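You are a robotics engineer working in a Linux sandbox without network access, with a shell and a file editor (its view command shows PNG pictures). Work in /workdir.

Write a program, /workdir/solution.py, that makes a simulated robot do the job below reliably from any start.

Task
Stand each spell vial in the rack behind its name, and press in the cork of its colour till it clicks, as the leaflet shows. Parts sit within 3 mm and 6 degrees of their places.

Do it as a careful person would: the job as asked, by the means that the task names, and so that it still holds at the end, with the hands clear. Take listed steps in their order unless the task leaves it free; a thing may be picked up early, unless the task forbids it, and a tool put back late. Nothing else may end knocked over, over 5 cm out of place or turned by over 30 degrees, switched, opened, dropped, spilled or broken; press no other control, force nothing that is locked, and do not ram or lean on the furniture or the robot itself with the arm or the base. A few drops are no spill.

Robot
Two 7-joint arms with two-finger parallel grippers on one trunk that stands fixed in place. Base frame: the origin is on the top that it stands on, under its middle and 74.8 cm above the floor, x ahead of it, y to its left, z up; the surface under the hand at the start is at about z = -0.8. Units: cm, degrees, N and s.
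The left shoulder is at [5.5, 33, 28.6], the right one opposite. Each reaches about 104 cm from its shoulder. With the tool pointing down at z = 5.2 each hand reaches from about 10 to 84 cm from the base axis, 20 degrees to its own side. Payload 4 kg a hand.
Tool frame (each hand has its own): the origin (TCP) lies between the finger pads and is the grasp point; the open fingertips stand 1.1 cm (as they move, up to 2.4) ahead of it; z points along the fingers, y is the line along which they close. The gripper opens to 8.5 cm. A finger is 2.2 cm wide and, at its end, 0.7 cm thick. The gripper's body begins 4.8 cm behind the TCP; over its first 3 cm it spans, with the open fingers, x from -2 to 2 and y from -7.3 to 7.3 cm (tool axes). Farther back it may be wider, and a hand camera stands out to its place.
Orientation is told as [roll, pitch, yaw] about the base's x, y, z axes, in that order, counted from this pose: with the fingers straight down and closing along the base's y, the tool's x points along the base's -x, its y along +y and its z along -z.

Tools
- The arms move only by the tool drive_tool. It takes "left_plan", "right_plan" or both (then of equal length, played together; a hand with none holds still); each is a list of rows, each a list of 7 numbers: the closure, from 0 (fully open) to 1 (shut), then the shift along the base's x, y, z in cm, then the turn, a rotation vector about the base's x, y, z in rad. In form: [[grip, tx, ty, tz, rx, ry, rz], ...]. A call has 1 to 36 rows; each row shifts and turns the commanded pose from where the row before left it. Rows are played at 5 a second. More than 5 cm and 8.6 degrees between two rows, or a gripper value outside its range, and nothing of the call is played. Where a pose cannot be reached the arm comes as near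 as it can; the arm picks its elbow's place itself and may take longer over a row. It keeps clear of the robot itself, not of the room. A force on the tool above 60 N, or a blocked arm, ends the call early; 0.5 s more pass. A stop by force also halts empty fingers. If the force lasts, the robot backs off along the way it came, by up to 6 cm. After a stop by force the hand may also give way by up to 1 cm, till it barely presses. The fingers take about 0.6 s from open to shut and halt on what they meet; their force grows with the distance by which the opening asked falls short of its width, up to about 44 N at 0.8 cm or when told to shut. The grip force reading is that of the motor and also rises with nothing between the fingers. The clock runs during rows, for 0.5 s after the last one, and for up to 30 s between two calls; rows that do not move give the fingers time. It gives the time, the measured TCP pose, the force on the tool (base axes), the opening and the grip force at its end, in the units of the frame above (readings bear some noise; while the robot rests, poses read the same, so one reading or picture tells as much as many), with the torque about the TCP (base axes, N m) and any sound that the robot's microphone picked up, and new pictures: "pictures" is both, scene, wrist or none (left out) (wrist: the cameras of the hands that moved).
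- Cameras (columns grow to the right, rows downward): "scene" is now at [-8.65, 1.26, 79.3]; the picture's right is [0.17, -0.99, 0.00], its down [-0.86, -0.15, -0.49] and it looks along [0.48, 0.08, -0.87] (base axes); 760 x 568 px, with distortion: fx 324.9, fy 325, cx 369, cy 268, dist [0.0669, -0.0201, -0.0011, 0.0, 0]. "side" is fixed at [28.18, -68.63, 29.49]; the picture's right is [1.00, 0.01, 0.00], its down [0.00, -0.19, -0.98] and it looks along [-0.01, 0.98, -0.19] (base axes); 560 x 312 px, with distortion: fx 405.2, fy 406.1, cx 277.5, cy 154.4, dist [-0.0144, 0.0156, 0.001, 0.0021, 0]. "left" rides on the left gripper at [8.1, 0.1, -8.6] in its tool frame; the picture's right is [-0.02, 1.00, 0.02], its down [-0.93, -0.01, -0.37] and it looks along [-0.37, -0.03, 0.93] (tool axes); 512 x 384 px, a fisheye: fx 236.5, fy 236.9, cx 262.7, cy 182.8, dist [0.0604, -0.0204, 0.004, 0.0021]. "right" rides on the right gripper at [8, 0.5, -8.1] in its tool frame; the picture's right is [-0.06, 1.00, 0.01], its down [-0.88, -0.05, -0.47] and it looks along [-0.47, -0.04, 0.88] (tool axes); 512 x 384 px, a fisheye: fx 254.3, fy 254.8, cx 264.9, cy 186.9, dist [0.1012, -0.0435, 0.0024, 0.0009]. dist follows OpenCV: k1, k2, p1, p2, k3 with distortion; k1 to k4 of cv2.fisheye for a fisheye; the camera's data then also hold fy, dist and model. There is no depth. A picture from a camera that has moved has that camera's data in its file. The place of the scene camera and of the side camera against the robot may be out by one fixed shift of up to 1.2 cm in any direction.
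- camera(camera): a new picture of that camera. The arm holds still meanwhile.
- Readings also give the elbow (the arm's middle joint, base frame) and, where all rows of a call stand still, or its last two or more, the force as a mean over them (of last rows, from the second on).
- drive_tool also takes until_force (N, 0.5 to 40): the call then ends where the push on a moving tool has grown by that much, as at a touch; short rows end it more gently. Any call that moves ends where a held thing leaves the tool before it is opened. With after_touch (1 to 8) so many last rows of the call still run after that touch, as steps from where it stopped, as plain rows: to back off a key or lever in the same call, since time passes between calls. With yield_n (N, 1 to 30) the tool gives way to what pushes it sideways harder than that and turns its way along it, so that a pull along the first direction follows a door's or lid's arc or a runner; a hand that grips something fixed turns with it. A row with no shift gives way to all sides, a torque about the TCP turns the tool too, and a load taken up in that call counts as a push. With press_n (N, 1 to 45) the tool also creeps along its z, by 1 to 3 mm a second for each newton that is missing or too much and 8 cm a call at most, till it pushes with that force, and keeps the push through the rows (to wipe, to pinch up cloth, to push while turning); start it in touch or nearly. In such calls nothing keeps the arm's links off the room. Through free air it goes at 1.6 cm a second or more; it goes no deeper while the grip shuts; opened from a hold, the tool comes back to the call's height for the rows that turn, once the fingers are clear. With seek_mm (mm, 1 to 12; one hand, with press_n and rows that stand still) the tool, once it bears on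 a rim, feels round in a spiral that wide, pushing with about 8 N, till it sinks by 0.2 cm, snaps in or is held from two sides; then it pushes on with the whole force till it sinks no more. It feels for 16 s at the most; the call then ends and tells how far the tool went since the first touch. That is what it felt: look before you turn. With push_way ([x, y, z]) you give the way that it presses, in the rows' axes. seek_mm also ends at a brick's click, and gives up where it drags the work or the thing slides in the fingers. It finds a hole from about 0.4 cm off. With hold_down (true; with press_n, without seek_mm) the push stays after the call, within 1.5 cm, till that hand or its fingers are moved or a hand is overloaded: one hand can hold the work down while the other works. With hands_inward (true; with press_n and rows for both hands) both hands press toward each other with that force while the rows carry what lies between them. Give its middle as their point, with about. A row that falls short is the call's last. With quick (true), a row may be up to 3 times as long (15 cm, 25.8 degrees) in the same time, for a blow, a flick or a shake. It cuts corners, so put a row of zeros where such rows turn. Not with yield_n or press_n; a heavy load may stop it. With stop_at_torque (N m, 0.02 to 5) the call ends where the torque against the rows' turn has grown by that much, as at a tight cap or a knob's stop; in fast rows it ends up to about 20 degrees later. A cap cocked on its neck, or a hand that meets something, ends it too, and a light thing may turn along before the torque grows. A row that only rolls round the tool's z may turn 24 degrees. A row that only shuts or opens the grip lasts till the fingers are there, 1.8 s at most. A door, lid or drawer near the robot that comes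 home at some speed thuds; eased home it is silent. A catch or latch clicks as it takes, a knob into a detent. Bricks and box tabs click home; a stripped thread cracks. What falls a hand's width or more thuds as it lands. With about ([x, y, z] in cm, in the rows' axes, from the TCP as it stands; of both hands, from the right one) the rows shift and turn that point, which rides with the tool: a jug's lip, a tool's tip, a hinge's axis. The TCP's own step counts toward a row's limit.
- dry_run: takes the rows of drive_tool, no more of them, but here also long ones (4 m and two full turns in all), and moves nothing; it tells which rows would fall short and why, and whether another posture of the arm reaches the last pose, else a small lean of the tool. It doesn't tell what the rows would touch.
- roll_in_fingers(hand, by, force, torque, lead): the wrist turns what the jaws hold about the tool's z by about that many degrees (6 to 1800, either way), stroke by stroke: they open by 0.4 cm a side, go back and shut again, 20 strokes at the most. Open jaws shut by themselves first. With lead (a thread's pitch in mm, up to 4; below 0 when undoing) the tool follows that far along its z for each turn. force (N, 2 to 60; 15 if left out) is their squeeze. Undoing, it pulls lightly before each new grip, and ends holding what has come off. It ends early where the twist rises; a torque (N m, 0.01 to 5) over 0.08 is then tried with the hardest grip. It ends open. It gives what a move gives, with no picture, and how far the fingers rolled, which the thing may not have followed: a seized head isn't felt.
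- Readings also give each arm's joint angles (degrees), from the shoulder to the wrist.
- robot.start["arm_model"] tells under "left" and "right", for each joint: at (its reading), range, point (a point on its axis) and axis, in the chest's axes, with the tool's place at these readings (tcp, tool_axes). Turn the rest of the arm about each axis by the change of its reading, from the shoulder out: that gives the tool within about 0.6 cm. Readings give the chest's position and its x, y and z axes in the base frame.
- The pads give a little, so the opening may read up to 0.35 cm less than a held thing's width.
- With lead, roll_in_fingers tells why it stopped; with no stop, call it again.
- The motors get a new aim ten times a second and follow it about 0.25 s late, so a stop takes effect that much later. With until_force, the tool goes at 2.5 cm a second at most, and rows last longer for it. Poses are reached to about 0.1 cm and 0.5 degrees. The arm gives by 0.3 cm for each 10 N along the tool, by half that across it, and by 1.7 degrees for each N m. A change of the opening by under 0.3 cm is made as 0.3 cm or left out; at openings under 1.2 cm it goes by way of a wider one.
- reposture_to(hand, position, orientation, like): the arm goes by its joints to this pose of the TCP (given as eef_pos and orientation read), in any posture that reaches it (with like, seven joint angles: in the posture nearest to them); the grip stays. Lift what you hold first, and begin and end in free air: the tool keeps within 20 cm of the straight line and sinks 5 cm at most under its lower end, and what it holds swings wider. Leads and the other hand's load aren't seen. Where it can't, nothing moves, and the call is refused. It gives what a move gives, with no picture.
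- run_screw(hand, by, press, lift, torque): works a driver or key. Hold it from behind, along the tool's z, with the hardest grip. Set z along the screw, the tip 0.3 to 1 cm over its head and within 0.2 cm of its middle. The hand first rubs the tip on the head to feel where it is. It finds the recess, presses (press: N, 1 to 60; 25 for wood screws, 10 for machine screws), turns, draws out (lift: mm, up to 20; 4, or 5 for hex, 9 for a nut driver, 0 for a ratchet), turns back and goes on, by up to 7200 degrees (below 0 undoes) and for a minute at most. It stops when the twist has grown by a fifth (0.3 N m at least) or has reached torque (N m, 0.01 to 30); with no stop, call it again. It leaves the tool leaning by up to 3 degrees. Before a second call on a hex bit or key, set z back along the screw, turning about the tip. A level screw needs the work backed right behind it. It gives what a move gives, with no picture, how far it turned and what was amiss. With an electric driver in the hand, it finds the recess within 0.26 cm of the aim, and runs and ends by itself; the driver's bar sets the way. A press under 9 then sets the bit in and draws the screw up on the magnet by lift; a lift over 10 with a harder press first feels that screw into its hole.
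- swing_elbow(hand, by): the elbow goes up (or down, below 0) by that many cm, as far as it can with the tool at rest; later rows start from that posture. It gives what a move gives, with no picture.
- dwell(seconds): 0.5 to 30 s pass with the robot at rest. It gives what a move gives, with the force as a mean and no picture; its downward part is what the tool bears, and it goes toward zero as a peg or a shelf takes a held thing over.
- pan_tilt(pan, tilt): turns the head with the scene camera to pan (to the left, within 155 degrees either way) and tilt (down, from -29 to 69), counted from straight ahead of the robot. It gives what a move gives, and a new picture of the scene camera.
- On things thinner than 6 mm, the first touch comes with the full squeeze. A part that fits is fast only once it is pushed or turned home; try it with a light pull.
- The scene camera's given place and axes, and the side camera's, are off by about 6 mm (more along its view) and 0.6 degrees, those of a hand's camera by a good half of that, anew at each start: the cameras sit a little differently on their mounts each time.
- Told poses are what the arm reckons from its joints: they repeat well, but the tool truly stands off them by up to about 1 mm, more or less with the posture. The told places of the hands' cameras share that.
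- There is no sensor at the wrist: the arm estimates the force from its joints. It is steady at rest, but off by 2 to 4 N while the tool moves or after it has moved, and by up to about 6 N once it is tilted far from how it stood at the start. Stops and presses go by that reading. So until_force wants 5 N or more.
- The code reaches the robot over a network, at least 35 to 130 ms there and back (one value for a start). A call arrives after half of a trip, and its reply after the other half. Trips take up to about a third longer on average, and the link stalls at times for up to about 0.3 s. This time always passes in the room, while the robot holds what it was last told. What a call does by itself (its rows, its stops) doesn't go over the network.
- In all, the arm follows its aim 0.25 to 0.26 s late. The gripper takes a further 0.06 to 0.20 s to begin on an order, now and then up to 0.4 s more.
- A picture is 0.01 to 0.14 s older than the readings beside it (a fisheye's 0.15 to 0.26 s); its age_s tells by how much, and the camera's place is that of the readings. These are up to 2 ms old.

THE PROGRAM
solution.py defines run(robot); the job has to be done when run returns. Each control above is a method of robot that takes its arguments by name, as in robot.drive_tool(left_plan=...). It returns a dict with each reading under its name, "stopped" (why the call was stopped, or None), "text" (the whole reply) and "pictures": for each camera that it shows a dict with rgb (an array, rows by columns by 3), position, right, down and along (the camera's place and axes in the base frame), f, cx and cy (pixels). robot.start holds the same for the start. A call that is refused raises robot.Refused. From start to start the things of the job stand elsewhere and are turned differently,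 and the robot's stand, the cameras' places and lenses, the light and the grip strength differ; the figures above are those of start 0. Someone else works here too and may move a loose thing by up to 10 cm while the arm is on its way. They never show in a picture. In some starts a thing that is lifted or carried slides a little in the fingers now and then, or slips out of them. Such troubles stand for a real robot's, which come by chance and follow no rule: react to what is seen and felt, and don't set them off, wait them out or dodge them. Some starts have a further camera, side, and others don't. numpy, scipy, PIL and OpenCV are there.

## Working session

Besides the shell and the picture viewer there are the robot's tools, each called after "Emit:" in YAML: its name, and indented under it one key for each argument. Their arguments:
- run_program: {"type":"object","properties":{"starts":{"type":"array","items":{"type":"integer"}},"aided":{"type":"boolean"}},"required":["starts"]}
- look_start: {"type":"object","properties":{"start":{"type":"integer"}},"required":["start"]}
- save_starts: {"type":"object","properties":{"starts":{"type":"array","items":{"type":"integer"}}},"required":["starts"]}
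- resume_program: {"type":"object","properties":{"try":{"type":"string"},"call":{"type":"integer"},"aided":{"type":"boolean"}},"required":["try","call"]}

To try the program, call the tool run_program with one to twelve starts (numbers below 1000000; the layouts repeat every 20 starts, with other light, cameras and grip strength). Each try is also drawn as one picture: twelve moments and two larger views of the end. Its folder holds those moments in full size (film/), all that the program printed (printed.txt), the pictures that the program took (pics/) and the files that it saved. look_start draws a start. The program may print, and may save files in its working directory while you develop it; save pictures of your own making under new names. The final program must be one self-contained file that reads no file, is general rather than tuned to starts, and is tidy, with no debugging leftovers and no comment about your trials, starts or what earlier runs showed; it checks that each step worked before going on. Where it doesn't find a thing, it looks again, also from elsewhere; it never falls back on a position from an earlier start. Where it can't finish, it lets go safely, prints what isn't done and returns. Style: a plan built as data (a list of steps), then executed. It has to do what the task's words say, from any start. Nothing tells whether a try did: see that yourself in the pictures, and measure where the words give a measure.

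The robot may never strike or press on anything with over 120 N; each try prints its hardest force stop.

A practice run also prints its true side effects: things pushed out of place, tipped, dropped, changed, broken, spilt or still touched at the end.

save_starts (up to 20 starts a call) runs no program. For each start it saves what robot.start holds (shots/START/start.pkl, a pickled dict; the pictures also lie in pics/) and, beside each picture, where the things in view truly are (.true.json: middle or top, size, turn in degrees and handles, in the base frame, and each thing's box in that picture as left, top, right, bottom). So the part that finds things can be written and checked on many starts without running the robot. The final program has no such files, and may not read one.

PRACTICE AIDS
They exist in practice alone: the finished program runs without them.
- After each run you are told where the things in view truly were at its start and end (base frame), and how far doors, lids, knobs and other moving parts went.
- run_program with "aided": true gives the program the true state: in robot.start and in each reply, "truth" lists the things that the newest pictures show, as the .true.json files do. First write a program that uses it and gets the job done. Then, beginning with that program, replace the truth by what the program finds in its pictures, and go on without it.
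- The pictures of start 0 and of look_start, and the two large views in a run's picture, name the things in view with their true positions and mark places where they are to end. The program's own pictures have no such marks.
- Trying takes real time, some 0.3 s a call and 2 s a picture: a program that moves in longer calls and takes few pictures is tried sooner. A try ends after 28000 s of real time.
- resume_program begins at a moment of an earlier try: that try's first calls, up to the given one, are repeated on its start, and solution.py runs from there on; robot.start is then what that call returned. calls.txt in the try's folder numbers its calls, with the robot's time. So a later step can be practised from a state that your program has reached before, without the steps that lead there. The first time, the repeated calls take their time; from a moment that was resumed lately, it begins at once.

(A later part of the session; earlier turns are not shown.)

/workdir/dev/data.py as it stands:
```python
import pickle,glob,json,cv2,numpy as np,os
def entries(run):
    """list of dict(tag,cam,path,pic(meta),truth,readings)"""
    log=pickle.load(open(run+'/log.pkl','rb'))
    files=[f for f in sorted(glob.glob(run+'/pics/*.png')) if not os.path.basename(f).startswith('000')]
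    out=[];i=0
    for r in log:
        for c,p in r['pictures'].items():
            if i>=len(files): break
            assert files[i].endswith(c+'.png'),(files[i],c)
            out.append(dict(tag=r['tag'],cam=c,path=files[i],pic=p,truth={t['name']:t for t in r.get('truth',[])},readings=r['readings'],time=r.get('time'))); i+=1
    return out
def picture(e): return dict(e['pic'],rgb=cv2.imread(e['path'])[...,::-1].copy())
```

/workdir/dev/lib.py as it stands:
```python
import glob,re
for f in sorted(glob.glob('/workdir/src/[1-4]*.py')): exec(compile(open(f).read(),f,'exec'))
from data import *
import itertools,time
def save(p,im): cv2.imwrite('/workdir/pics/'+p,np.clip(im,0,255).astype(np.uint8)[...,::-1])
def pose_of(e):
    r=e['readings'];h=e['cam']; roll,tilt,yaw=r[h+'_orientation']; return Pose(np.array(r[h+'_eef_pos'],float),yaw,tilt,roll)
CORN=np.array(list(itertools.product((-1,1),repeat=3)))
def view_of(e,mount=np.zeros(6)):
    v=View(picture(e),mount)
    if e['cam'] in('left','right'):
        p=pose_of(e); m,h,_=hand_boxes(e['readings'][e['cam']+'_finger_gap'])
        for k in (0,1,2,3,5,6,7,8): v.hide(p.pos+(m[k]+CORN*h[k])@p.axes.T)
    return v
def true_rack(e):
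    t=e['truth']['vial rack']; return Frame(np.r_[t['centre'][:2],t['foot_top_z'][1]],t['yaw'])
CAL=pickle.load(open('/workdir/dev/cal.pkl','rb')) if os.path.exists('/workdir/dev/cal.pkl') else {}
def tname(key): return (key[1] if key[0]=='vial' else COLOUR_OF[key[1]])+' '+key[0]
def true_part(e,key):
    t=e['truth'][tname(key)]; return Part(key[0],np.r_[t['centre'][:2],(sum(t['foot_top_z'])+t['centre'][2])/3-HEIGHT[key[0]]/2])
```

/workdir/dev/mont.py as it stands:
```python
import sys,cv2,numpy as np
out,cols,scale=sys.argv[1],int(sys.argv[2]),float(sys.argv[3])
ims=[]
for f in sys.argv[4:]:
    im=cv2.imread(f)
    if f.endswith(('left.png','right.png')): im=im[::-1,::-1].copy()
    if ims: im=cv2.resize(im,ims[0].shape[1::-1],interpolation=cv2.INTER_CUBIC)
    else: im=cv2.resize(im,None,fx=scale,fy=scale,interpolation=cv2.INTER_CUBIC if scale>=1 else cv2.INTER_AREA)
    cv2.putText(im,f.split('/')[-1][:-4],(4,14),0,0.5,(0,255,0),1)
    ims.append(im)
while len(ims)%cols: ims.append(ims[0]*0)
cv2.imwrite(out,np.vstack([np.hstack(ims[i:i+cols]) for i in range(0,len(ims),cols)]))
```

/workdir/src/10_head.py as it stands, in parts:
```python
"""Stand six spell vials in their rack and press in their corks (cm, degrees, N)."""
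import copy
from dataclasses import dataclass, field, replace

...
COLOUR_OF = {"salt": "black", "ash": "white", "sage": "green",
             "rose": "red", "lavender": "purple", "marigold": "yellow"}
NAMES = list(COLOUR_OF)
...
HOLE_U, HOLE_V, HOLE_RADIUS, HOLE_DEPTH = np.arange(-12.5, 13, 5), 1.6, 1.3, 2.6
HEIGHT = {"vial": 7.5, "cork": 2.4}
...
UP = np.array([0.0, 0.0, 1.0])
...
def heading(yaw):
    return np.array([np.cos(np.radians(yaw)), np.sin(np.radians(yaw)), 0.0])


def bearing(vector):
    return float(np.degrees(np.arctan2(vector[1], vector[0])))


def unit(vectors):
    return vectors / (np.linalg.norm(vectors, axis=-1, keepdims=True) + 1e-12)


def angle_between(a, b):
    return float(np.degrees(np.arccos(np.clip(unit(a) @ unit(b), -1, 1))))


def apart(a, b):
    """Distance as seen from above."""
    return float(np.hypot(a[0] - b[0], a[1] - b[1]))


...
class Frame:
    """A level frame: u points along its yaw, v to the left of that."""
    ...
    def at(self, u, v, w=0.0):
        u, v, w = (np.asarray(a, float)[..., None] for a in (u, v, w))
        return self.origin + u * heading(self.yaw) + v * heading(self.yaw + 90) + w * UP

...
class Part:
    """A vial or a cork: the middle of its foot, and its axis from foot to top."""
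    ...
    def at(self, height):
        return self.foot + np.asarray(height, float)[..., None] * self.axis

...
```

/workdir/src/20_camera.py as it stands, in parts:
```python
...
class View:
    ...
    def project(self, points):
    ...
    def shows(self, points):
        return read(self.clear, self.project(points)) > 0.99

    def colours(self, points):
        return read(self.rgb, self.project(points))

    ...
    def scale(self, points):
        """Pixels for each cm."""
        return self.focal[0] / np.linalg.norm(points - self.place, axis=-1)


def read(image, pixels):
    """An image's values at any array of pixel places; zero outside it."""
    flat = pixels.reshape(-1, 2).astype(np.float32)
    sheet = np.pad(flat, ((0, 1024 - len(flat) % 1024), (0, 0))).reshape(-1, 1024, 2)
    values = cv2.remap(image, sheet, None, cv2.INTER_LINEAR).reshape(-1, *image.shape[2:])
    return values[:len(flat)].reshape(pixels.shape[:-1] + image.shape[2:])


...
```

View /workdir/pics/m.png

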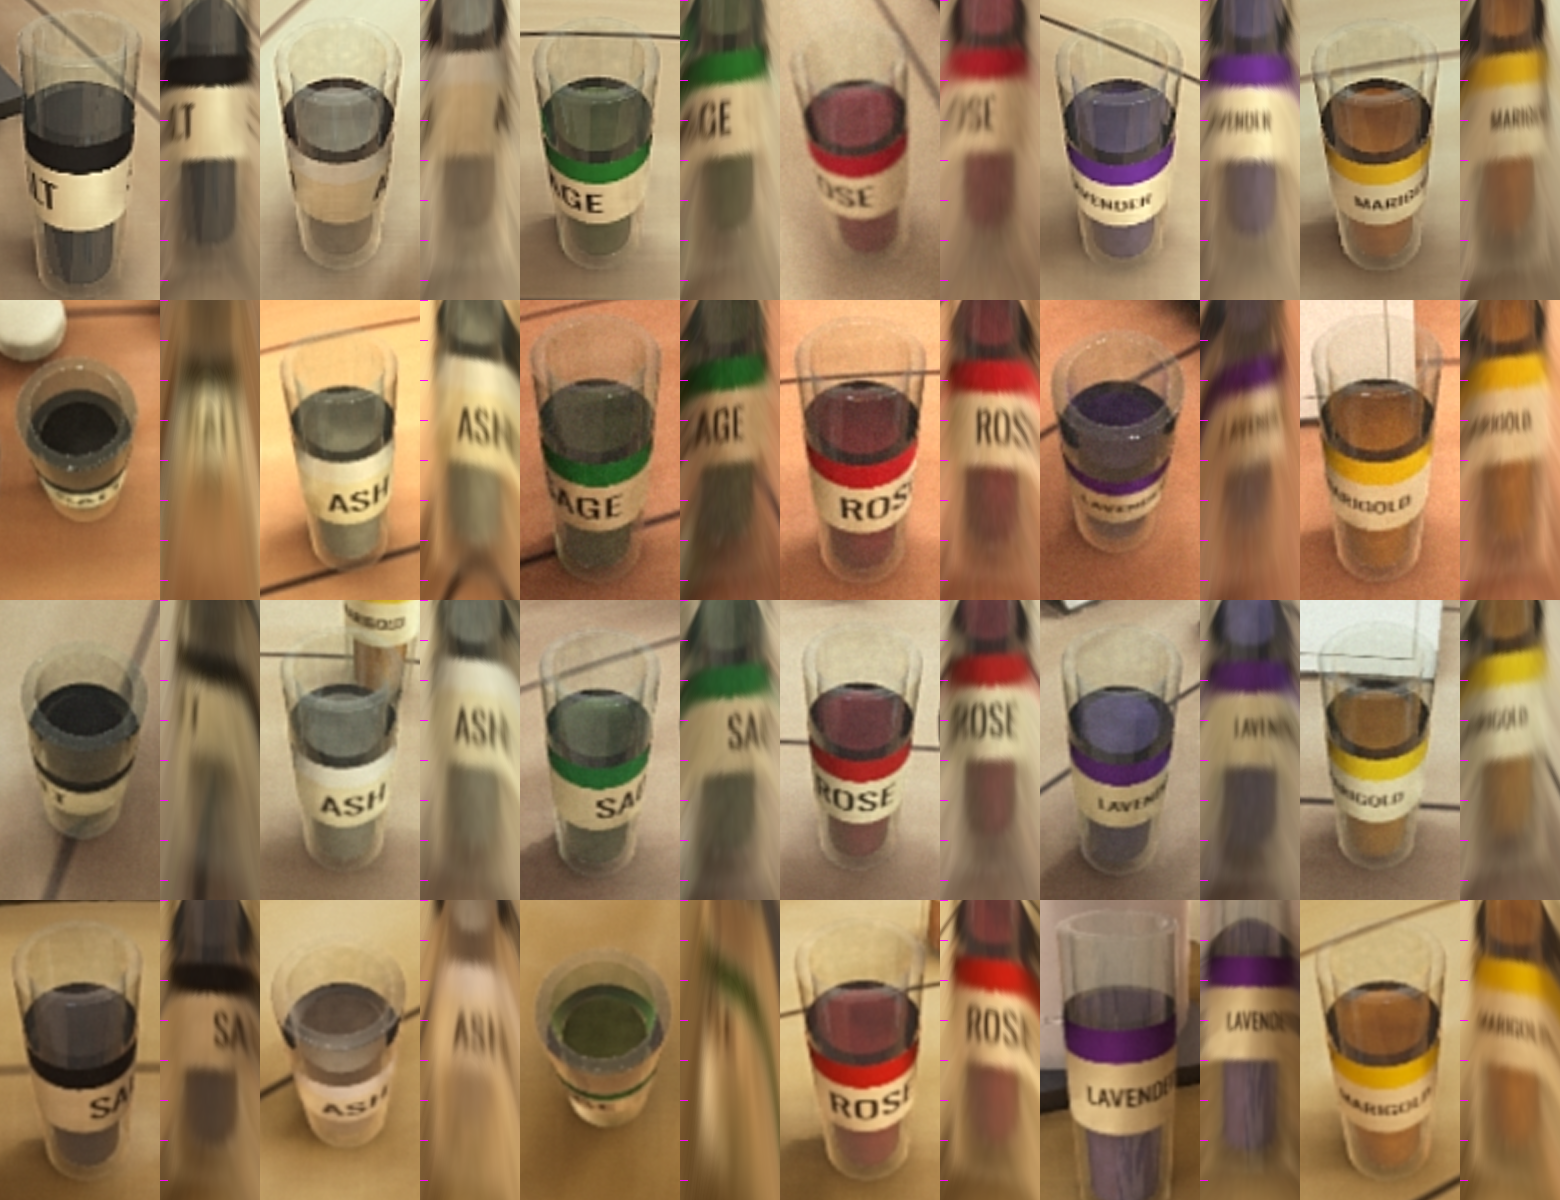

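```bash
cd /workdir/dev && cat > c3.py <<'E'
from lib import *
from collections import defaultdict
D=defaultdict(list)
for run in sorted(glob.glob('../runs/008_*')):
    E=entries(run); W={}
    for h in('left','right'):
        o,y,m=CAL[run,h]; R=Frame(o,y); v=view_of([e for e in E if e['cam']==h][0],m)
        pc=np.median(v.colours(R.at(HOLE_U[:,None]+np.linspace(-1.5,1.5,7),-1.45)),1)
        cr=np.percentile(v.colours(R.at(HOLE_U[:4,None]+np.array([-1.8,-1.6,1.6,1.8]),-2.9)).reshape(-1,3),60,axis=0)
        gr=np.median(v.colours(R.at(np.arange(-10,11,5)[:,None],np.linspace(0,3,4))).reshape(-1,3),0)
        W[h]=gr; print(run[-7:],h,'white',pc[1].round(),'cream',cr.round(),'grey',gr.round(),'table',np.median(v.rgb.reshape(-1,3),0).round())
        for i,n in enumerate(NAMES): D['patch',n].append(np.log((pc[i]/gr*100+15)))
    for e in E:
        if e['cam']=='scene' or not(e['tag']=='survey' or e['tag'][0] in('hover','around')): continue
        o,y,m=CAL[run,e['cam']]; v=view_of(e,m)
        for k in ('vial','cork'):
            for n in NAMES:
                if tname((k,n)) not in e['truth']: continue
                p=true_part(e,(k,n))
                if p.foot[2]>o[2]-3.2 or v.scale(p.middle)<8: continue
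                b=heading(bearing(v.place-p.foot)); phi=angle_between(v.place-p.middle,UP)
                pts={'cap':p.at(2.4),'capside':p.at(1.7)+1.3*b} if k=='cork' else {'top':p.at(5.3),'band':p.at(5.25)+1.27*b,'cream':p.at(3.3)+1.27*b,'fill':p.at(1.4)+.95*b,'ring':p.at(5.5)+1.12*np.cross(b,UP)}
                for c,P in pts.items():
                    if v.shows(P[None])[0] and (phi>25 or c in('cap','top','ring')): D[c,n if c not in('cream','ring') else ''].append(np.log(v.colours(P[None])[0]/W[e['cam']]*100+15))
for k in sorted(D):
    f=np.array(D[k]); g=np.c_[f.mean(1),f[:,0]-f[:,1],(f[:,0]+f[:,1])/2-f[:,2]]
    print(k,len(f),(np.exp(np.median(f,0))-15).round(),'lum,a,b',np.percentile(g,[5,50,95],axis=0).T.round(2).tolist())
E
python3 c3.py
```

```text
_start1 left white [255. 255. 255.] cream [255. 255. 248.] grey [133. 141. 138.] table [189. 165. 143.]
_start1 right white [240. 227. 226.] cream [240. 229. 220.] grey [126. 121. 127.] table [183. 144. 130.]
start11 left white [254. 254. 254.] cream [254. 254. 237.] grey [115. 113. 120.] table [165. 140.  92.]
start11 right white [231. 228. 221.] cream [233. 227. 208.] grey [107. 105. 108.] table [158. 136.  83.]
start12 left white [255. 246. 241.] cream [254. 244. 233.] grey [155. 135. 128.] table [197. 155. 105.]
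start12 right white [253. 241. 232.] cream [253. 242. 226.] grey [147. 133. 126.] table [190. 155. 107.]
_start2 left white [255. 255. 254.] cream [255. 255. 254.] grey [168. 164. 158.] table [206. 176. 141.]
_start2 right white [255. 255. 255.] cream [255. 255. 255.] grey [157. 165. 160.] table [204. 186. 149.]
_start3 left white [249. 252. 251.] cream [249. 253. 249.] grey [157. 155. 146.] table [184. 166. 110.]
_start3 right white [248. 251. 254.] cream [249. 252. 254.] grey [154. 147. 152.] table [198. 174. 129.]
_start4 left white [209. 211. 207.] cream [210. 210. 195.] grey [101.  98.  94.] table [151. 117.  94.]
_start4 right white [230. 236. 223.] cream [233. 238. 214.] grey [116. 115. 105.] table [167. 137. 101.]
_start5 left white [220. 234. 222.] cream [220. 234. 217.] grey [117. 122. 112.] table [175. 154. 121.]
_start5 right white [254. 255. 253.] cream [252. 255. 247.] grey [148. 145. 136.] table [212. 180. 141.]
_start6 left white [254. 249. 242.] cream [255. 247. 234.] grey [137. 129. 122.] table [199. 151. 132.]
_start6 right white [237. 237. 235.] cream [238. 237. 232.] grey [151. 139. 132.] table [203. 162. 142.]
_start7 left white [254. 254. 240.] cream [254. 254. 230.] grey [138. 125. 117.] table [207. 147. 107.]
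_start7 right white [255. 255. 250.] cream [255. 255. 235.] grey [144. 141. 125.] table [227. 167. 111.]
_start9 left white [242. 253. 254.] cream [241. 252. 247.] grey [134. 141. 141.] table [166. 147. 124.]
_start9 right white [230. 241. 230.] cream [230. 241. 226.] grey [128. 135. 130.] table [169. 150. 120.]
('band', 'ash') 21 [148. 137. 118.] lum,a,b [[4.75, 5.01, 5.21], [0.01, 0.07, 0.13], [0.06, 0.17, 0.25]]
('band', 'lavender') 27 [62. 30. 70.] lum,a,b [[4.01, 4.17, 4.63], [0.4, 0.58, 0.69], [-0.62, -0.4, -0.17]]
('band', 'marigold') 34 [139. 105.  16.] lum,a,b [[4.21, 4.45, 4.61], [0.17, 0.23, 0.29], [0.89, 1.43, 1.95]]
('band', 'rose') 24 [122.  26.  23.] lum,a,b [[3.95, 4.1, 4.44], [0.55, 1.2, 1.37], [0.37, 0.62, 1.02]]
('band', 'sage') 15 [31. 68. 36.] lum,a,b [[3.86, 4.08, 4.26], [-0.85, -0.69, -0.27], [0.19, 0.28, 0.42]]
('band', 'salt') 14 [25. 21. 18.] lum,a,b [[3.42, 3.58, 3.85], [0.04, 0.11, 0.15], [0.09, 0.13, 0.26]]
('cap', 'ash') 62 [176. 181. 176.] lum,a,b [[5.02, 5.27, 5.4], [-0.06, 0.0, 0.05], [-0.05, -0.0, 0.1]]
('cap', 'lavender') 65 [122.  70. 150.] lum,a,b [[4.34, 4.82, 5.06], [0.24, 0.49, 0.57], [-0.54, -0.42, -0.28]]
('cap', 'marigold') 83 [174. 174. 104.] lum,a,b [[4.42, 5.05, 5.25], [-0.07, 0.02, 0.22], [0.12, 0.49, 1.35]]
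('cap', 'rose') 83 [162.  52.  51.] lum,a,b [[4.22, 4.5, 4.87], [0.59, 0.94, 1.18], [0.19, 0.43, 0.77]]
('cap', 'sage') 64 [ 69. 135.  74.] lum,a,b [[4.19, 4.65, 4.91], [-0.78, -0.55, -0.39], [0.1, 0.17, 0.31]]
('cap', 'salt') 66 [50. 46. 44.] lum,a,b [[3.81, 4.12, 4.6], [0.02, 0.05, 0.08], [0.01, 0.06, 0.1]]
('capside', 'ash') 51 [126. 113.  96.] lum,a,b [[4.57, 4.83, 5.08], [0.05, 0.09, 0.18], [0.13, 0.18, 0.28]]
('capside', 'lavender') 55 [54. 30. 55.] lum,a,b [[3.9, 4.1, 4.34], [0.34, 0.47, 0.56], [-0.42, -0.28, -0.15]]
('capside', 'marigold') 70 [108.  78.  17.] lum,a,b [[3.92, 4.28, 4.61], [0.18, 0.26, 0.34], [0.76, 1.24, 1.6]]
('capside', 'rose') 68 [94. 26. 21.] lum,a,b [[3.78, 3.99, 4.15], [0.8, 1.01, 1.18], [0.41, 0.6, 1.06]]
('capside', 'sage') 53 [33. 58. 27.] lum,a,b [[3.78, 3.95, 4.13], [-0.59, -0.43, -0.29], [0.26, 0.35, 0.48]]
('capside', 'salt') 40 [29. 23. 17.] lum,a,b [[3.51, 3.63, 3.77], [0.1, 0.14, 0.2], [0.15, 0.22, 0.28]]
('cream', '') 151 [134. 117.  87.] lum,a,b [[4.51, 4.84, 5.16], [0.06, 0.13, 0.2], [0.19, 0.31, 0.41]]
('fill', 'ash') 26 [81. 71. 59.] lum,a,b [[4.16, 4.44, 4.72], [0.0, 0.11, 0.17], [0.04, 0.23, 0.3]]
('fill', 'lavender') 32 [64. 55. 58.] lum,a,b [[4.07, 4.31, 4.56], [0.08, 0.13, 0.18], [-0.09, 0.04, 0.24]]
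('fill', 'marigold') 39 [97. 67. 42.] lum,a,b [[4.21, 4.4, 4.6], [0.12, 0.31, 0.42], [0.15, 0.52, 0.67]]
('fill', 'rose') 26 [83. 56. 47.] lum,a,b [[4.1, 4.32, 4.59], [0.11, 0.3, 0.42], [0.04, 0.26, 0.36]]
('fill', 'sage') 18 [64. 63. 50.] lum,a,b [[4.02, 4.31, 4.52], [-0.0, 0.04, 0.11], [0.13, 0.21, 0.31]]
('fill', 'salt') 15 [57. 50. 42.] lum,a,b [[3.77, 4.16, 4.38], [0.04, 0.09, 0.12], [0.08, 0.15, 0.21]]
('patch', 'ash') 20 [180. 181. 185.] lum,a,b [[5.16, 5.29, 5.43], [-0.09, -0.02, 0.04], [-0.08, -0.04, 0.05]]
('patch', 'lavender') 20 [139.  95. 160.] lum,a,b [[4.95, 4.97, 5.0], [0.26, 0.34, 0.44], [-0.42, -0.29, -0.26]]
('patch', 'marigold') 20 [178. 180. 122.] lum,a,b [[5.1, 5.14, 5.19], [-0.07, -0.01, 0.04], [0.12, 0.34, 0.82]]
('patch', 'rose') 20 [172.  85.  81.] lum,a,b [[4.73, 4.8, 4.85], [0.44, 0.62, 0.86], [0.22, 0.37, 0.58]]
('patch', 'sage') 20 [ 82. 145.  93.] lum,a,b [[4.69, 4.78, 4.86], [-0.68, -0.5, -0.39], [0.11, 0.16, 0.2]]
('patch', 'salt') 20 [66. 61. 57.] lum,a,b [[4.15, 4.34, 4.46], [0.04, 0.05, 0.08], [0.04, 0.08, 0.12]]
('ring', '') 173 [85. 67. 52.] lum,a,b [[3.8, 4.4, 4.73], [0.02, 0.16, 0.27], [0.06, 0.28, 0.44]]
('top', 'ash') 25 [130. 128. 115.] lum,a,b [[4.51, 4.94, 5.15], [-0.02, 0.02, 0.06], [0.02, 0.09, 0.15]]
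('top', 'lavender') 32 [ 91.  81. 108.] lum,a,b [[4.29, 4.68, 4.97], [0.07, 0.11, 0.15], [-0.25, -0.19, -0.02]]
('top', 'marigold') 40 [155. 118.  51.] lum,a,b [[4.31, 4.73, 4.91], [0.14, 0.26, 0.39], [0.53, 0.72, 1.01]]
('top', 'rose') 28 [133.  66.  69.] lum,a,b [[4.19, 4.59, 4.8], [0.38, 0.55, 0.76], [0.14, 0.23, 0.32]]
('top', 'sage') 22 [87. 90. 65.] lum,a,b [[4.1, 4.56, 4.73], [-0.07, -0.04, 0.03], [0.13, 0.28, 0.42]]
('top', 'salt') 24 [60. 56. 53.] lum,a,b [[3.88, 4.26, 4.47], [0.03, 0.05, 0.09], [0.04, 0.08, 0.13]]
```

```bash
cd /workdir && cat > src/30_parts.py <<'E'
# ---------------------------------------------------------------- vials and corks in pictures

# Each surface's colour in shade, in plain light and in strong light, with the rack as grey.
SHADES = {
}


def outline(kind):
    """A part's edges as seen from any side, grouped by the surface that they bound.

    Each row holds height, radius, the place round the axis (0 faces the eye, 1 is the flank,
    2 the back), the way into the surface (up, outward), the surface's depth, and how much the
    edge counts: always, when seen from above, and when seen from the side.
    """
    front, back = np.linspace(-0.7, 0.7, 5), np.linspace(1.1, 2.9, 9)

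    def arc(height, radius, places, way, depth, counts):
        return [(height, radius, place, *way, depth, *counts) for place in places]

    def flanks(heights, radius, counts):
        return [row for h in heights for row in arc(h, radius, (-1, 1), (0, -1), 0.5, counts)]

    side = (-0.4, 0, 2.5)
    if kind == "vial":
        edges = {"ring": arc(5.6, 1.27, back, (-1, -1), 0.1, (0, 3, 0)),
                 "powder": arc(5.3, 0.92, np.linspace(0, 3.5, 8), (0, -1), 0.5, (-2, 3.3, 0))
                 + flanks((0.8, 1.6, 2.2), 0.92, (-0.7, 0, 2)),
                 "colour": arc(5.6, 1.27, front, (-1, 0), 0.35, side)
                 + arc(4.9, 1.27, front[::2], (1, 0), 0.35, side) + flanks([5.25], 1.27, side),
                 "paper": arc(3.0, 1.27, front, (1, 0), 0.4, side) + flanks((3.3, 4.5), 1.27, side)}
    else:
        edges = {"colour": arc(2.33, 1.25, back, (-1, -1), 0.5, (0, 5, 0))
                 + arc(2.4, 1.2, front, (-1, 0), 0.5, (1, -5, 0))
                 + arc(1.15, 1.28, np.linspace(-0.9, 0.9, 9), (1, -1), 0.5, (1, 5, 0))
                 + arc(1.15, 1.28, back, (1, -1), 0.2, (0, -5, 0)) + flanks((1.5, 2.0), 1.3, side),
                 "plug": arc(0, 0.9, back[::2], (1, -1), 0.5, (0, -5, 0))
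                 + flanks((0.25, 0.6), 0.9, (-0.4, -2, 1.5))}
    return {surface: np.array(rows) for surface, rows in edges.items()}


OUTLINES = {kind: outline(kind) for kind in HEIGHT}


def probes(eye, feet, axes, edges, step):
    """For each pose and edge: a point just inside, one just outside, and the edge's weight."""
    height, radius, place, up, outward, depth, always, above, aside = edges.T[..., None]
    axes = axes[:, None]
    centres = feet[:, None] + height * axes
    sight = unit(eye - centres)
    steep = (sight * axes).sum(-1, keepdims=True)
    flat, toward = np.sqrt(1.000001 - steep ** 2), unit(sight - steep * axes)
    off_axis = flat * np.linalg.norm(eye - centres, axis=-1, keepdims=True)
    angle = place * np.pi / 2 - np.arcsin(np.minimum(radius / off_axis, 0.8)) * np.sin(place * np.pi / 2)
    radial = np.cos(angle) * toward + np.sin(angle) * np.cross(axes, toward)
    points, inward = centres + radius * radial, unit(up * axes + outward * radial)
    stretch = step / np.sqrt(np.maximum(1 - (inward * sight).sum(-1, keepdims=True) ** 2, 0.06))
    return (points + np.minimum(stretch, depth) * inward, points - stretch * inward,
            np.clip(always + above * steep + aside * flat, 0, 1)[..., 0])


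E
cd dev && cat > c4.py <<'E'
from lib import *
from collections import defaultdict
D=defaultdict(list); G={}; crops=[]; ERR=defaultdict(list)
def contrast(v,kind,feet,step):
    ed=np.vstack(list(OUTLINES[kind].values()))
    a,b,w=probes(v.place,feet,np.tile(UP,(len(feet),1)),ed,step)
    c=np.linalg.norm(np.log(v.colours(a)+20)-np.log(v.colours(b)+20),axis=-1)
    return (w*c/(c+.4)).sum(1)/w.sum(1)
for run in sorted(glob.glob('../runs/008_*')):
    E=entries(run)
    for h in('left','right'):
        o,y,m=CAL[run,h]; R=Frame(o,y); v=view_of([e for e in E if e['cam']==h][0],m)
        gr=np.median(v.colours(R.at(np.arange(-10,11,5)[:,None],np.linspace(0,3,4))).reshape(-1,3),0); G[run,h]=gr.mean()/gr
    for e in E:
        if e['cam']=='scene' or not(e['tag']=='survey' or e['tag'][0] in('hover','around')): continue
        o,y,m=CAL[run,e['cam']]; v=view_of(e,m)
        for k in ('vial','cork'):
            for n in NAMES:
                if tname((k,n)) not in e['truth']: continue
                p=true_part(e,(k,n))
                if p.foot[2]>o[2]-3.2 or v.scale(p.middle)<8: continue
                p.foot[2]=o[2]-3.6
                a,b,w=probes(v.place,p.foot[None],UP[None],np.vstack(list(OUTLINES[k].values())),.3)
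                if not v.shows(b).all(): continue
                g=np.array([(x,y,0) for x in np.arange(-.3,.31,.04) for y in np.arange(-.3,.31,.04)])
                s=contrast(v,k,p.foot+g,1.3/v.scale(p.middle)); d=g[s.argmax()]
                if e['tag'][1]==(k,n): ERR[k,e['tag'][0]].append((d@pose_of(e).axes)[:2])
                if abs(d).max()>.25: continue
                for c,ed in OUTLINES[k].items():
                    a,b,w=probes(v.place,(p.foot+d)[None],UP[None],ed,.25)
                    D[{'colour':COLOUR_OF[n],'powder':n}.get(c,c)]+=list(v.colours(a)[w>.5]*G[run,e['cam']])
                if e['tag'][1]==(k,n) and run[-1]=='9':
                    c=v.project(p.at(4.2 if k=='vial' else 1.5)); M=np.array([[-3,0,100+3*c[0]],[0,-3,150+3*c[1]]])
                    crop=cv2.warpAffine(picture(e)['rgb'],M,(200,300),flags=cv2.INTER_CUBIC)
                    a,b,w=probes(v.place,(p.foot+d)[None],UP[None],np.vstack(list(OUTLINES[k].values())),0)
                    for q in v.project(a[w>.3]): cv2.circle(crop,tuple(np.round(M@[*q,1]).astype(int)),1,(0,255,255),-1)
                    crops.append(crop)
pickle.dump(D,open('cols.pkl','wb'))
for k in ERR: print(k,np.mean(ERR[k],0).round(2),np.std(ERR[k],0).round(2),np.abs(ERR[k]).max(0).round(2))
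for k in D:
    f=np.array(D[k]); f=f[np.argsort(f.max(1)+f.mean(1))]; n=len(f)
    print(f'"{k}":',[tuple(np.median(f[int(n*a):int(n*b)],0).round().astype(int).tolist()) for a,b in((0,.12),(.3,.5),(.65,.85),(.94,1))],n)
save('m.png',np.vstack([np.hstack(crops[i:i+8]) for i in(0,8,16)]))
E
python3 c4.py
```

```text
('vial', 'hover') [-0.02 -0.  ] [0.06 0.06] [0.18 0.12]
('vial', 'around') [0.01 0.  ] [0.06 0.06] [0.19 0.12]
('cork', 'hover') [ 0.04 -0.03] [0.05 0.05] [0.14 0.1 ]
('cork', 'around') [ 0.09 -0.02] [0.07 0.05] [0.28 0.13]
"black": [(32, 25, 19), (49, 42, 36), (64, 56, 50), (99, 90, 85)] 1252Traceback (most recent call last):
  File "/workdir/dev/c4.py", line 41, in <module>
    f=np.array(D[k]); f=f[np.argsort(f.max(1)+f.mean(1))]; n=len(f)
                                     ~~~~~^^^
    return umr_maximum(a, axis, None, out, keepdims, initial, where)
numpy.exceptions.AxisError: axis 1 is out of bounds for array of dimension 1
```

View /workdir/pics/m.png

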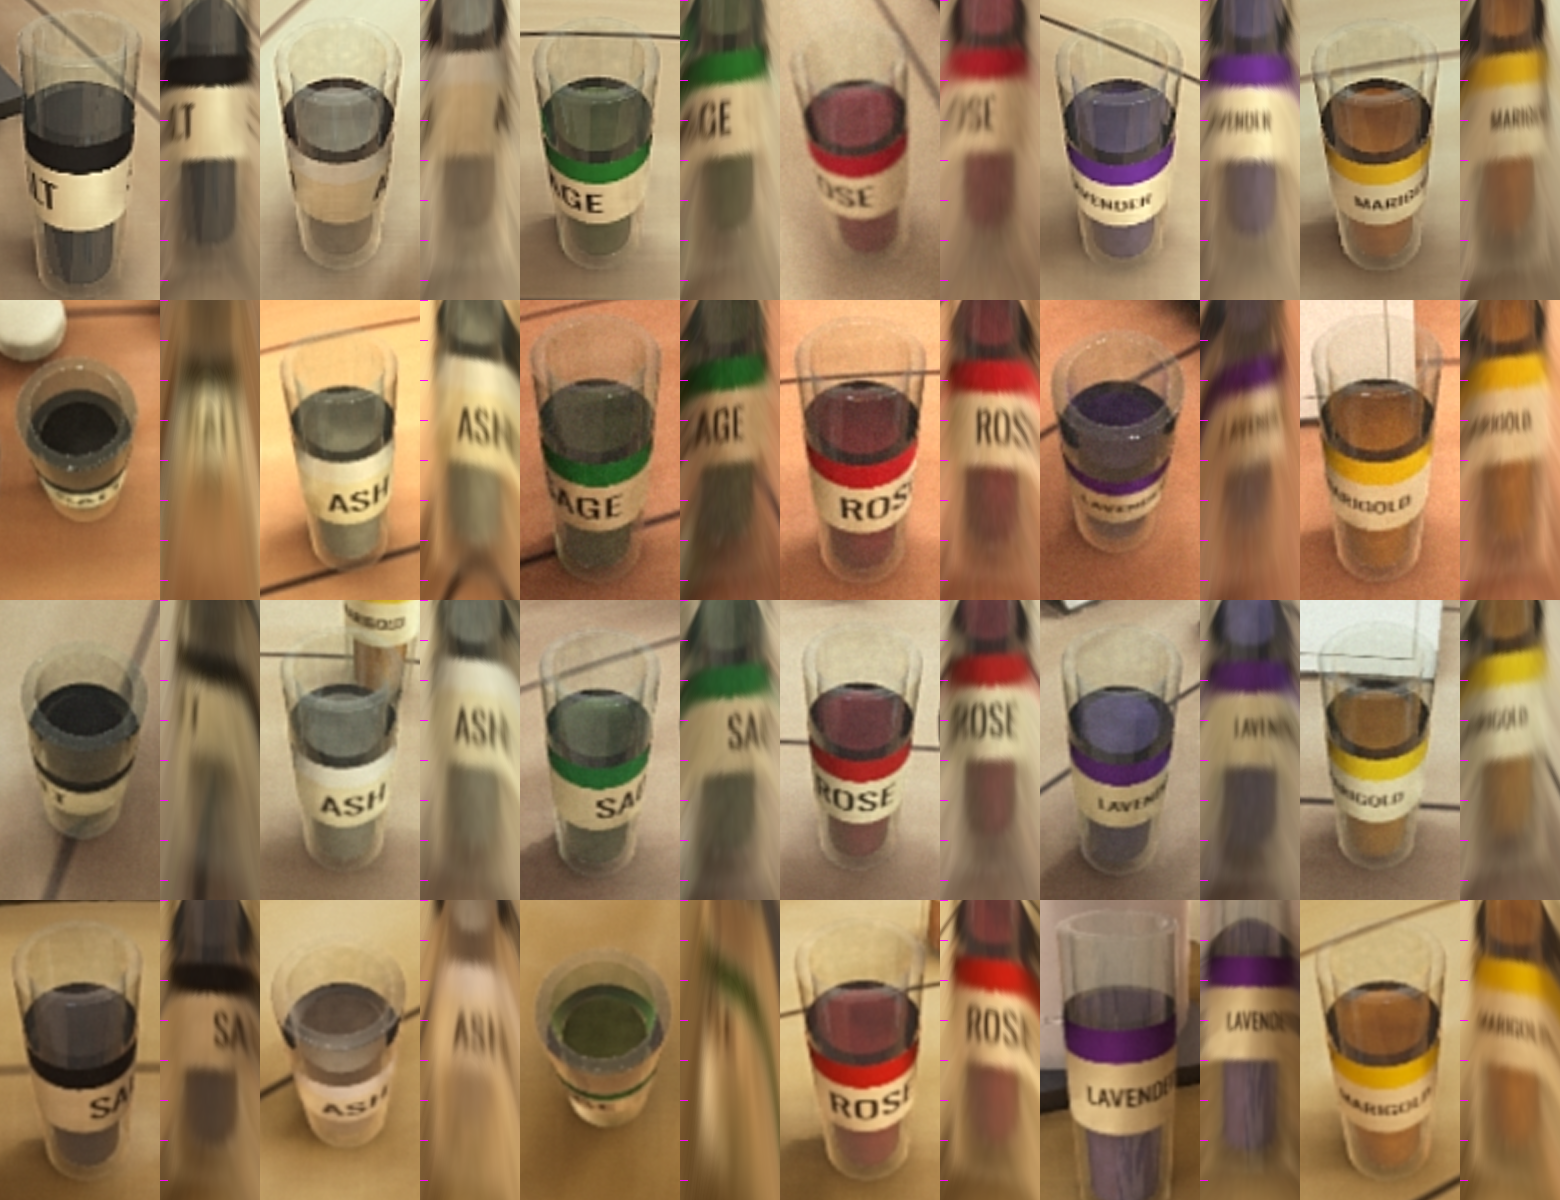

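```bash
cd /workdir/dev && sed -i 's/^for k in D:/for k in [k for k in D if D[k]]:/' c4.py && rm ../pics/m.png && python3 c4.py
```

```text
('vial', 'hover') [-0.02 -0.  ] [0.06 0.06] [0.18 0.12]
('vial', 'around') [0.01 0.  ] [0.06 0.06] [0.19 0.12]
('cork', 'hover') [ 0.04 -0.03] [0.05 0.05] [0.14 0.1 ]
('cork', 'around') [ 0.09 -0.02] [0.07 0.05] [0.28 0.13]
"black": [(32, 25, 19), (49, 42, 36), (64, 56, 50), (99, 90, 85)] 1252
"green": [(38, 60, 29), (59, 103, 52), (83, 165, 92), (115, 210, 119)] 1284
"red": [(100, 30, 24), (156, 46, 43), (198, 62, 62), (241, 94, 110)] 1774
"purple": [(56, 32, 52), (96, 54, 101), (146, 82, 175), (184, 105, 231)] 1398
"white": [(130, 113, 91), (195, 182, 160), (235, 236, 232), (261, 248, 255)] 1334
"yellow": [(110, 80, 22), (193, 156, 40), (236, 224, 105), (259, 248, 175)] 1848
"ring": [(60, 53, 43), (99, 84, 69), (129, 108, 86), (171, 144, 110)] 1359
"salt": [(43, 38, 37), (70, 62, 55), (88, 79, 70), (195, 175, 141)] 148
"paper": [(91, 69, 57), (157, 131, 95), (193, 168, 128), (234, 210, 167)] 1185
"sage": [(65, 61, 42), (91, 90, 64), (108, 111, 78), (153, 150, 107)] 122
"rose": [(92, 56, 47), (146, 79, 80), (177, 75, 87), (205, 82, 89)] 144
"ash": [(86, 73, 62), (135, 126, 109), (181, 174, 157), (217, 213, 204)] 138
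"marigold": [(98, 73, 60), (168, 122, 65), (207, 161, 67), (260, 211, 106)] 196
"lavender": [(74, 62, 63), (100, 86, 104), (126, 107, 139), (184, 155, 184)] 174Traceback (most recent call last):
  File "/workdir/dev/c4.py", line 43, in <module>
    save('m.png',np.vstack([np.hstack(crops[i:i+8]) for i in(0,8,16)]))
                 ~~~~~~~~~^^^^^^^^^^^^^^^^^^^^^^^^^^^^^^^^^^^^^^^^^^^^
    return _nx.concatenate(arrs, 0, dtype=dtype, casting=casting)
           ~~~~~~~~~~~~~~~^^^^^^^^^^^^^^^^^^^^^^^^^^^^^^^^^^^^^^^
ValueError: all the input array dimensions except for the concatenation axis must match exactly, but along dimension 1, the array at index 0 has size 1600 and the array at index 2 has size 1400
```

View /workdir/pics/m.png

```text
The path /workdir/pics/m.png does not exist. Please provide a valid path.
```

```bash
cd /workdir && python3 - <<'E'
s=open('src/30_parts.py').read()
s=s.replace('''SHADES = {
}''','''SHADES = {
    "black": [(20, 17, 14), (52, 46, 41), (105, 98, 94)],
    "white": [(135, 120, 100), (200, 190, 172), (252, 252, 252)],
    "green": [(30, 60, 28), (48, 112, 52), (112, 210, 119)],
    "red": [(90, 26, 22), (175, 45, 45), (245, 94, 105)],
    "purple": [(56, 30, 54), (105, 50, 120), (184, 105, 231)],
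    "yellow": [(115, 84, 16), (215, 180, 40), (255, 250, 160)],
    "salt": [(38, 35, 34), (66, 60, 55), (100, 94, 88)],
    "ash": [(86, 76, 66), (140, 134, 120), (217, 214, 206)],
    "sage": [(58, 58, 40), (90, 92, 66), (135, 145, 105)],
    "rose": [(88, 52, 46), (140, 70, 74), (205, 82, 92)],
    "lavender": [(68, 57, 64), (102, 88, 112), (165, 145, 190)],
    "marigold": [(105, 70, 40), (180, 125, 55), (255, 200, 90)],
    "ring": [(45, 42, 38), (85, 76, 66), (135, 118, 98)],
    "paper": [(120, 100, 74), (190, 168, 130), (252, 248, 225)],
    "plug": [(90, 62, 40), (170, 128, 88), (240, 205, 160)],
}''')
s+='''def tone(colours):
    return np.log(colours + 20)


@functools.cache
def likeness_table(surface):
    """How much each colour (in steps of 4) looks like a surface, from 0 to 1."""
    dark, plain, bright = SHADES[surface]
    levels = np.arange(2, 256, 4, dtype=np.float32)
    tones = tone(np.stack(np.meshgrid(levels, levels, levels, indexing="ij"), -1))
    least = np.inf
    for shade in tone(np.r_[np.linspace(dark, plain, 5), np.linspace(plain, bright, 5)[1:]]):
        off, spread = tones - shade, 0.045 + 0.2 * shade.std()
        least = np.minimum(least, off.var(-1) / spread ** 2 + off.mean(-1) ** 2 / 0.25 ** 2)
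    return np.exp(-least / 2)


def likeness(colours, surface, name):
    table = likeness_table({"colour": COLOUR_OF[name], "powder": name}.get(surface, surface))
    return table[tuple(np.moveaxis(np.minimum(colours, 255).astype(np.uint8) // 4, -1, 0))]


def contrast(a, b):
    square = ((tone(a) - tone(b)) ** 2).sum(-1)
    return square / (square + 0.3 ** 2)


def best_two(scores):
    return np.sort(scores, axis=0)[-2:].mean(0)


def match(view, kind, names, feet, axes, step):
    """How well a picture bears out each pose of a part, for each name, from 0 to 1."""
    step = max(step, 1.3 / view.scale(feet).max())
    votes, weight = 0, 0
    for surface, edges in OUTLINES[kind].items():
        *points, weights = probes(view.place, feet, axes, edges, step)
        pixels = view.project(np.array(points))
        (inside, outside), shown = read(view.rgb, pixels), read(view.clear, pixels[0])
        likenesses = np.array([likeness(inside, surface, name) for name in names])
        votes = votes + (weights * shown * contrast(inside, outside) * likenesses).sum(-1)
        weight = weight + (weights * (0.4 + 0.6 * shown)).sum(-1)
    return votes / weight


def promise(view, kind, name, cores):
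    """A quick measure of whether a spot of a part's size and colour shows at each point."""
    pixels, reach = view.project(cores), 2.0 * view.scale(cores)[:, None]
    colours = read(view.rgb, pixels)
    round_it = [contrast(colours, read(view.rgb, pixels + reach * heading(way)[:2]))
                for way in range(0, 360, 45)]
    like = np.max([likeness(colours, s, name) for s in ("colour", "powder") if s in OUTLINES[kind]], axis=0)
    return read(view.clear, pixels) * like * np.sort(round_it, axis=0)[:4].mean(0)


def refine(views, part, name, ways, reach):
    """Shift a part along some ways, within a reach, to where it fits best; gives score and part."""
    for step in (0.3, 0.1, 0.03):
        span = np.arange(-np.ceil(reach / step), np.ceil(reach / step) + 1) * step
        feet = part.foot + np.array(list(itertools.product(span, repeat=len(ways)))) @ ways
        axes = np.tile(part.axis, (len(feet), 1))
        scores = best_two([match(view, part.kind, [name], feet, axes, step)[0] for view in views])
        weights = np.maximum(scores - 0.93 * scores.max(), 0) + 1e-9
        weights *= np.linalg.norm(feet - feet[scores.argmax()], axis=1) < 3.5 * step
        part, reach = replace(part, foot=weights @ feet / weights.sum()), 1.5 * step
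    return part


def rate(views, part):
    """How well the pictures bear out a part, for each name."""
    return dict(zip(NAMES, best_two([match(view, part.kind, NAMES, part.foot[None], part.axis[None], 0.25)[:, 0]
                                     for view in views])))


def search(views, kind, name, cores, axes):
    cores = cores[np.argsort(-best_two([promise(view, kind, name, cores) for view in views]))[:400]]
    cores, axes = np.repeat(cores, len(axes), 0), np.tile(axes, (len(cores), 1))
    feet = cores - CORE[kind] * axes
    scores = best_two([match(view, kind, [name], feet, axes, 0.3)[0] for view in views])
    found = []
    for _ in range(3):
        best = scores.argmax()
        found.append(refine(views, Part(kind, feet[best], axes[best]), name, np.eye(3)[:2], 0.3))
        scores[np.linalg.norm(cores - cores[best], axis=1) < 2] = 0
    return found


CORE = {"vial": 5.25, "cork": 1.75}
'''
open('src/30_parts.py','w').write(s)
s=open('src/10_head.py').read()
s=s.replace('import copy\n','import functools\nimport itertools\n')
open('src/10_head.py','w').write(s)
E
cd dev && cat >> lib.py <<'E'
@functools.cache
def gain(run,h):
    o,y,m=CAL[run,h]; R=Frame(o,y); v=view_of([e for e in entries(run) if e['cam']==h][0],m)
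    gr=np.median(v.colours(R.at(np.arange(-10,11,5)[:,None],np.linspace(0,3,4))).reshape(-1,3),0); return gr.mean()/gr
def cview(run,e):
    v=view_of(e,CAL[run,e['cam']][2]); v.rgb*=gain(run,e['cam']); return v
E
cat > c5.py <<'E'
from lib import *
for run in sorted(glob.glob('../runs/008_*')):
    E=[e for e in entries(run) if e['tag']=='survey']; V=[cview(run,e) for e in E]; o=CAL[run,'left'][0]; t0=time.time()
    tr={}; [tr.update(e['truth']) for e in entries(run)[:11]]
    t=tr['leaflet']; L=Frame(np.r_[t['centre'][:2],0]-9.5*heading(t['yaw']+90),t['yaw'])
    out=[]
    for k in('vial','cork'):
        x,y=np.meshgrid(np.arange(-4,60,.5),np.arange(-50,55,.5)); g=np.c_[x.ravel(),y.ravel(),0*x.ravel()+o[2]-3.6+CORE[k]]
        for n in NAMES:
            f=search(V,k,n,g,UP[None]); T=true_part(dict(truth=tr),(k,n))
            good=[p for p in f if apart(p.foot,T.foot)<.6]; bad=[rate(V,p)[n] for p in f if apart(p.foot,T.foot)>=.6]
            if good:
                r=rate(V,good[0]); out.append('%d/%d/%d'%(100*r[n],100*max(v for m,v in r.items() if m!=n),100*max(bad)))
            else: out.append('MISS%d/%d'%(100*rate(V,T)[n],100*max(bad)))
    print(run[-7:],*out,round(time.time()-t0))
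E
python3 c5.py
```

```text
_start1 63/50/44 MISS47/55 55/42/45 48/32/21 46/36/41 44/22/25 83/20/53 88/18/57 64/0/29 73/3/30 72/1/18 63/1/35 7
start11 50/40/39 MISS47/48 42/27/39 40/23/30 49/38/31 39/18/24 58/8/53 91/24/55 74/0/28 72/11/32 77/1/21 68/0/54 5
start12 44/39/40 MISS46/44 45/29/36 40/30/23 46/34/35 36/13/26 74/15/73 92/14/52 61/1/30 82/1/32 76/2/22 64/9/45 5
_start2 MISS51/47 MISS46/53 45/37/41 43/25/26 46/33/37 45/21/27 MISS78/75 90/15/55 45/5/21 74/1/38 80/1/39 59/6/47 5
_start3 48/40/40 MISS45/49 47/35/40 44/26/20 51/39/32 47/19/23 MISS65/71 87/15/57 58/2/24 80/1/35 81/1/28 64/8/49 5
_start4 53/41/43 MISS43/48 43/31/38 48/28/20 48/33/34 42/17/27 82/8/69 88/13/55 65/3/35 79/5/31 78/1/38 63/5/43 5
_start5 57/50/44 MISS51/58 48/40/43 47/34/23 49/35/38 42/30/20 78/12/57 90/19/63 63/0/29 69/3/27 71/1/22 53/4/40 5
_start6 51/54/47 MISS39/58 54/43/40 46/35/26 43/35/39 42/33/29 81/20/66 84/9/54 61/5/26 85/1/34 75/1/32 69/7/35 5
_start7 42/37/39 MISS33/47 53/32/35 43/24/26 48/32/36 45/15/27 MISS78/76 92/15/55 50/9/26 80/2/35 79/1/26 67/1/48 5
_start9 51/43/45 MISS47/53 43/35/40 45/29/24 48/36/34 47/20/26 80/20/63 89/14/60 53/3/21 78/3/37 74/1/30 66/6/44 5
```

```bash
cd /workdir && p=runs/008_start6/pics; python3 dev/mont.py pics/m.png 4 0.9 $(ls $p/*t.png | grep -v 000_ | head -10) $p/004_scene.png
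```

```text
(no output)
```

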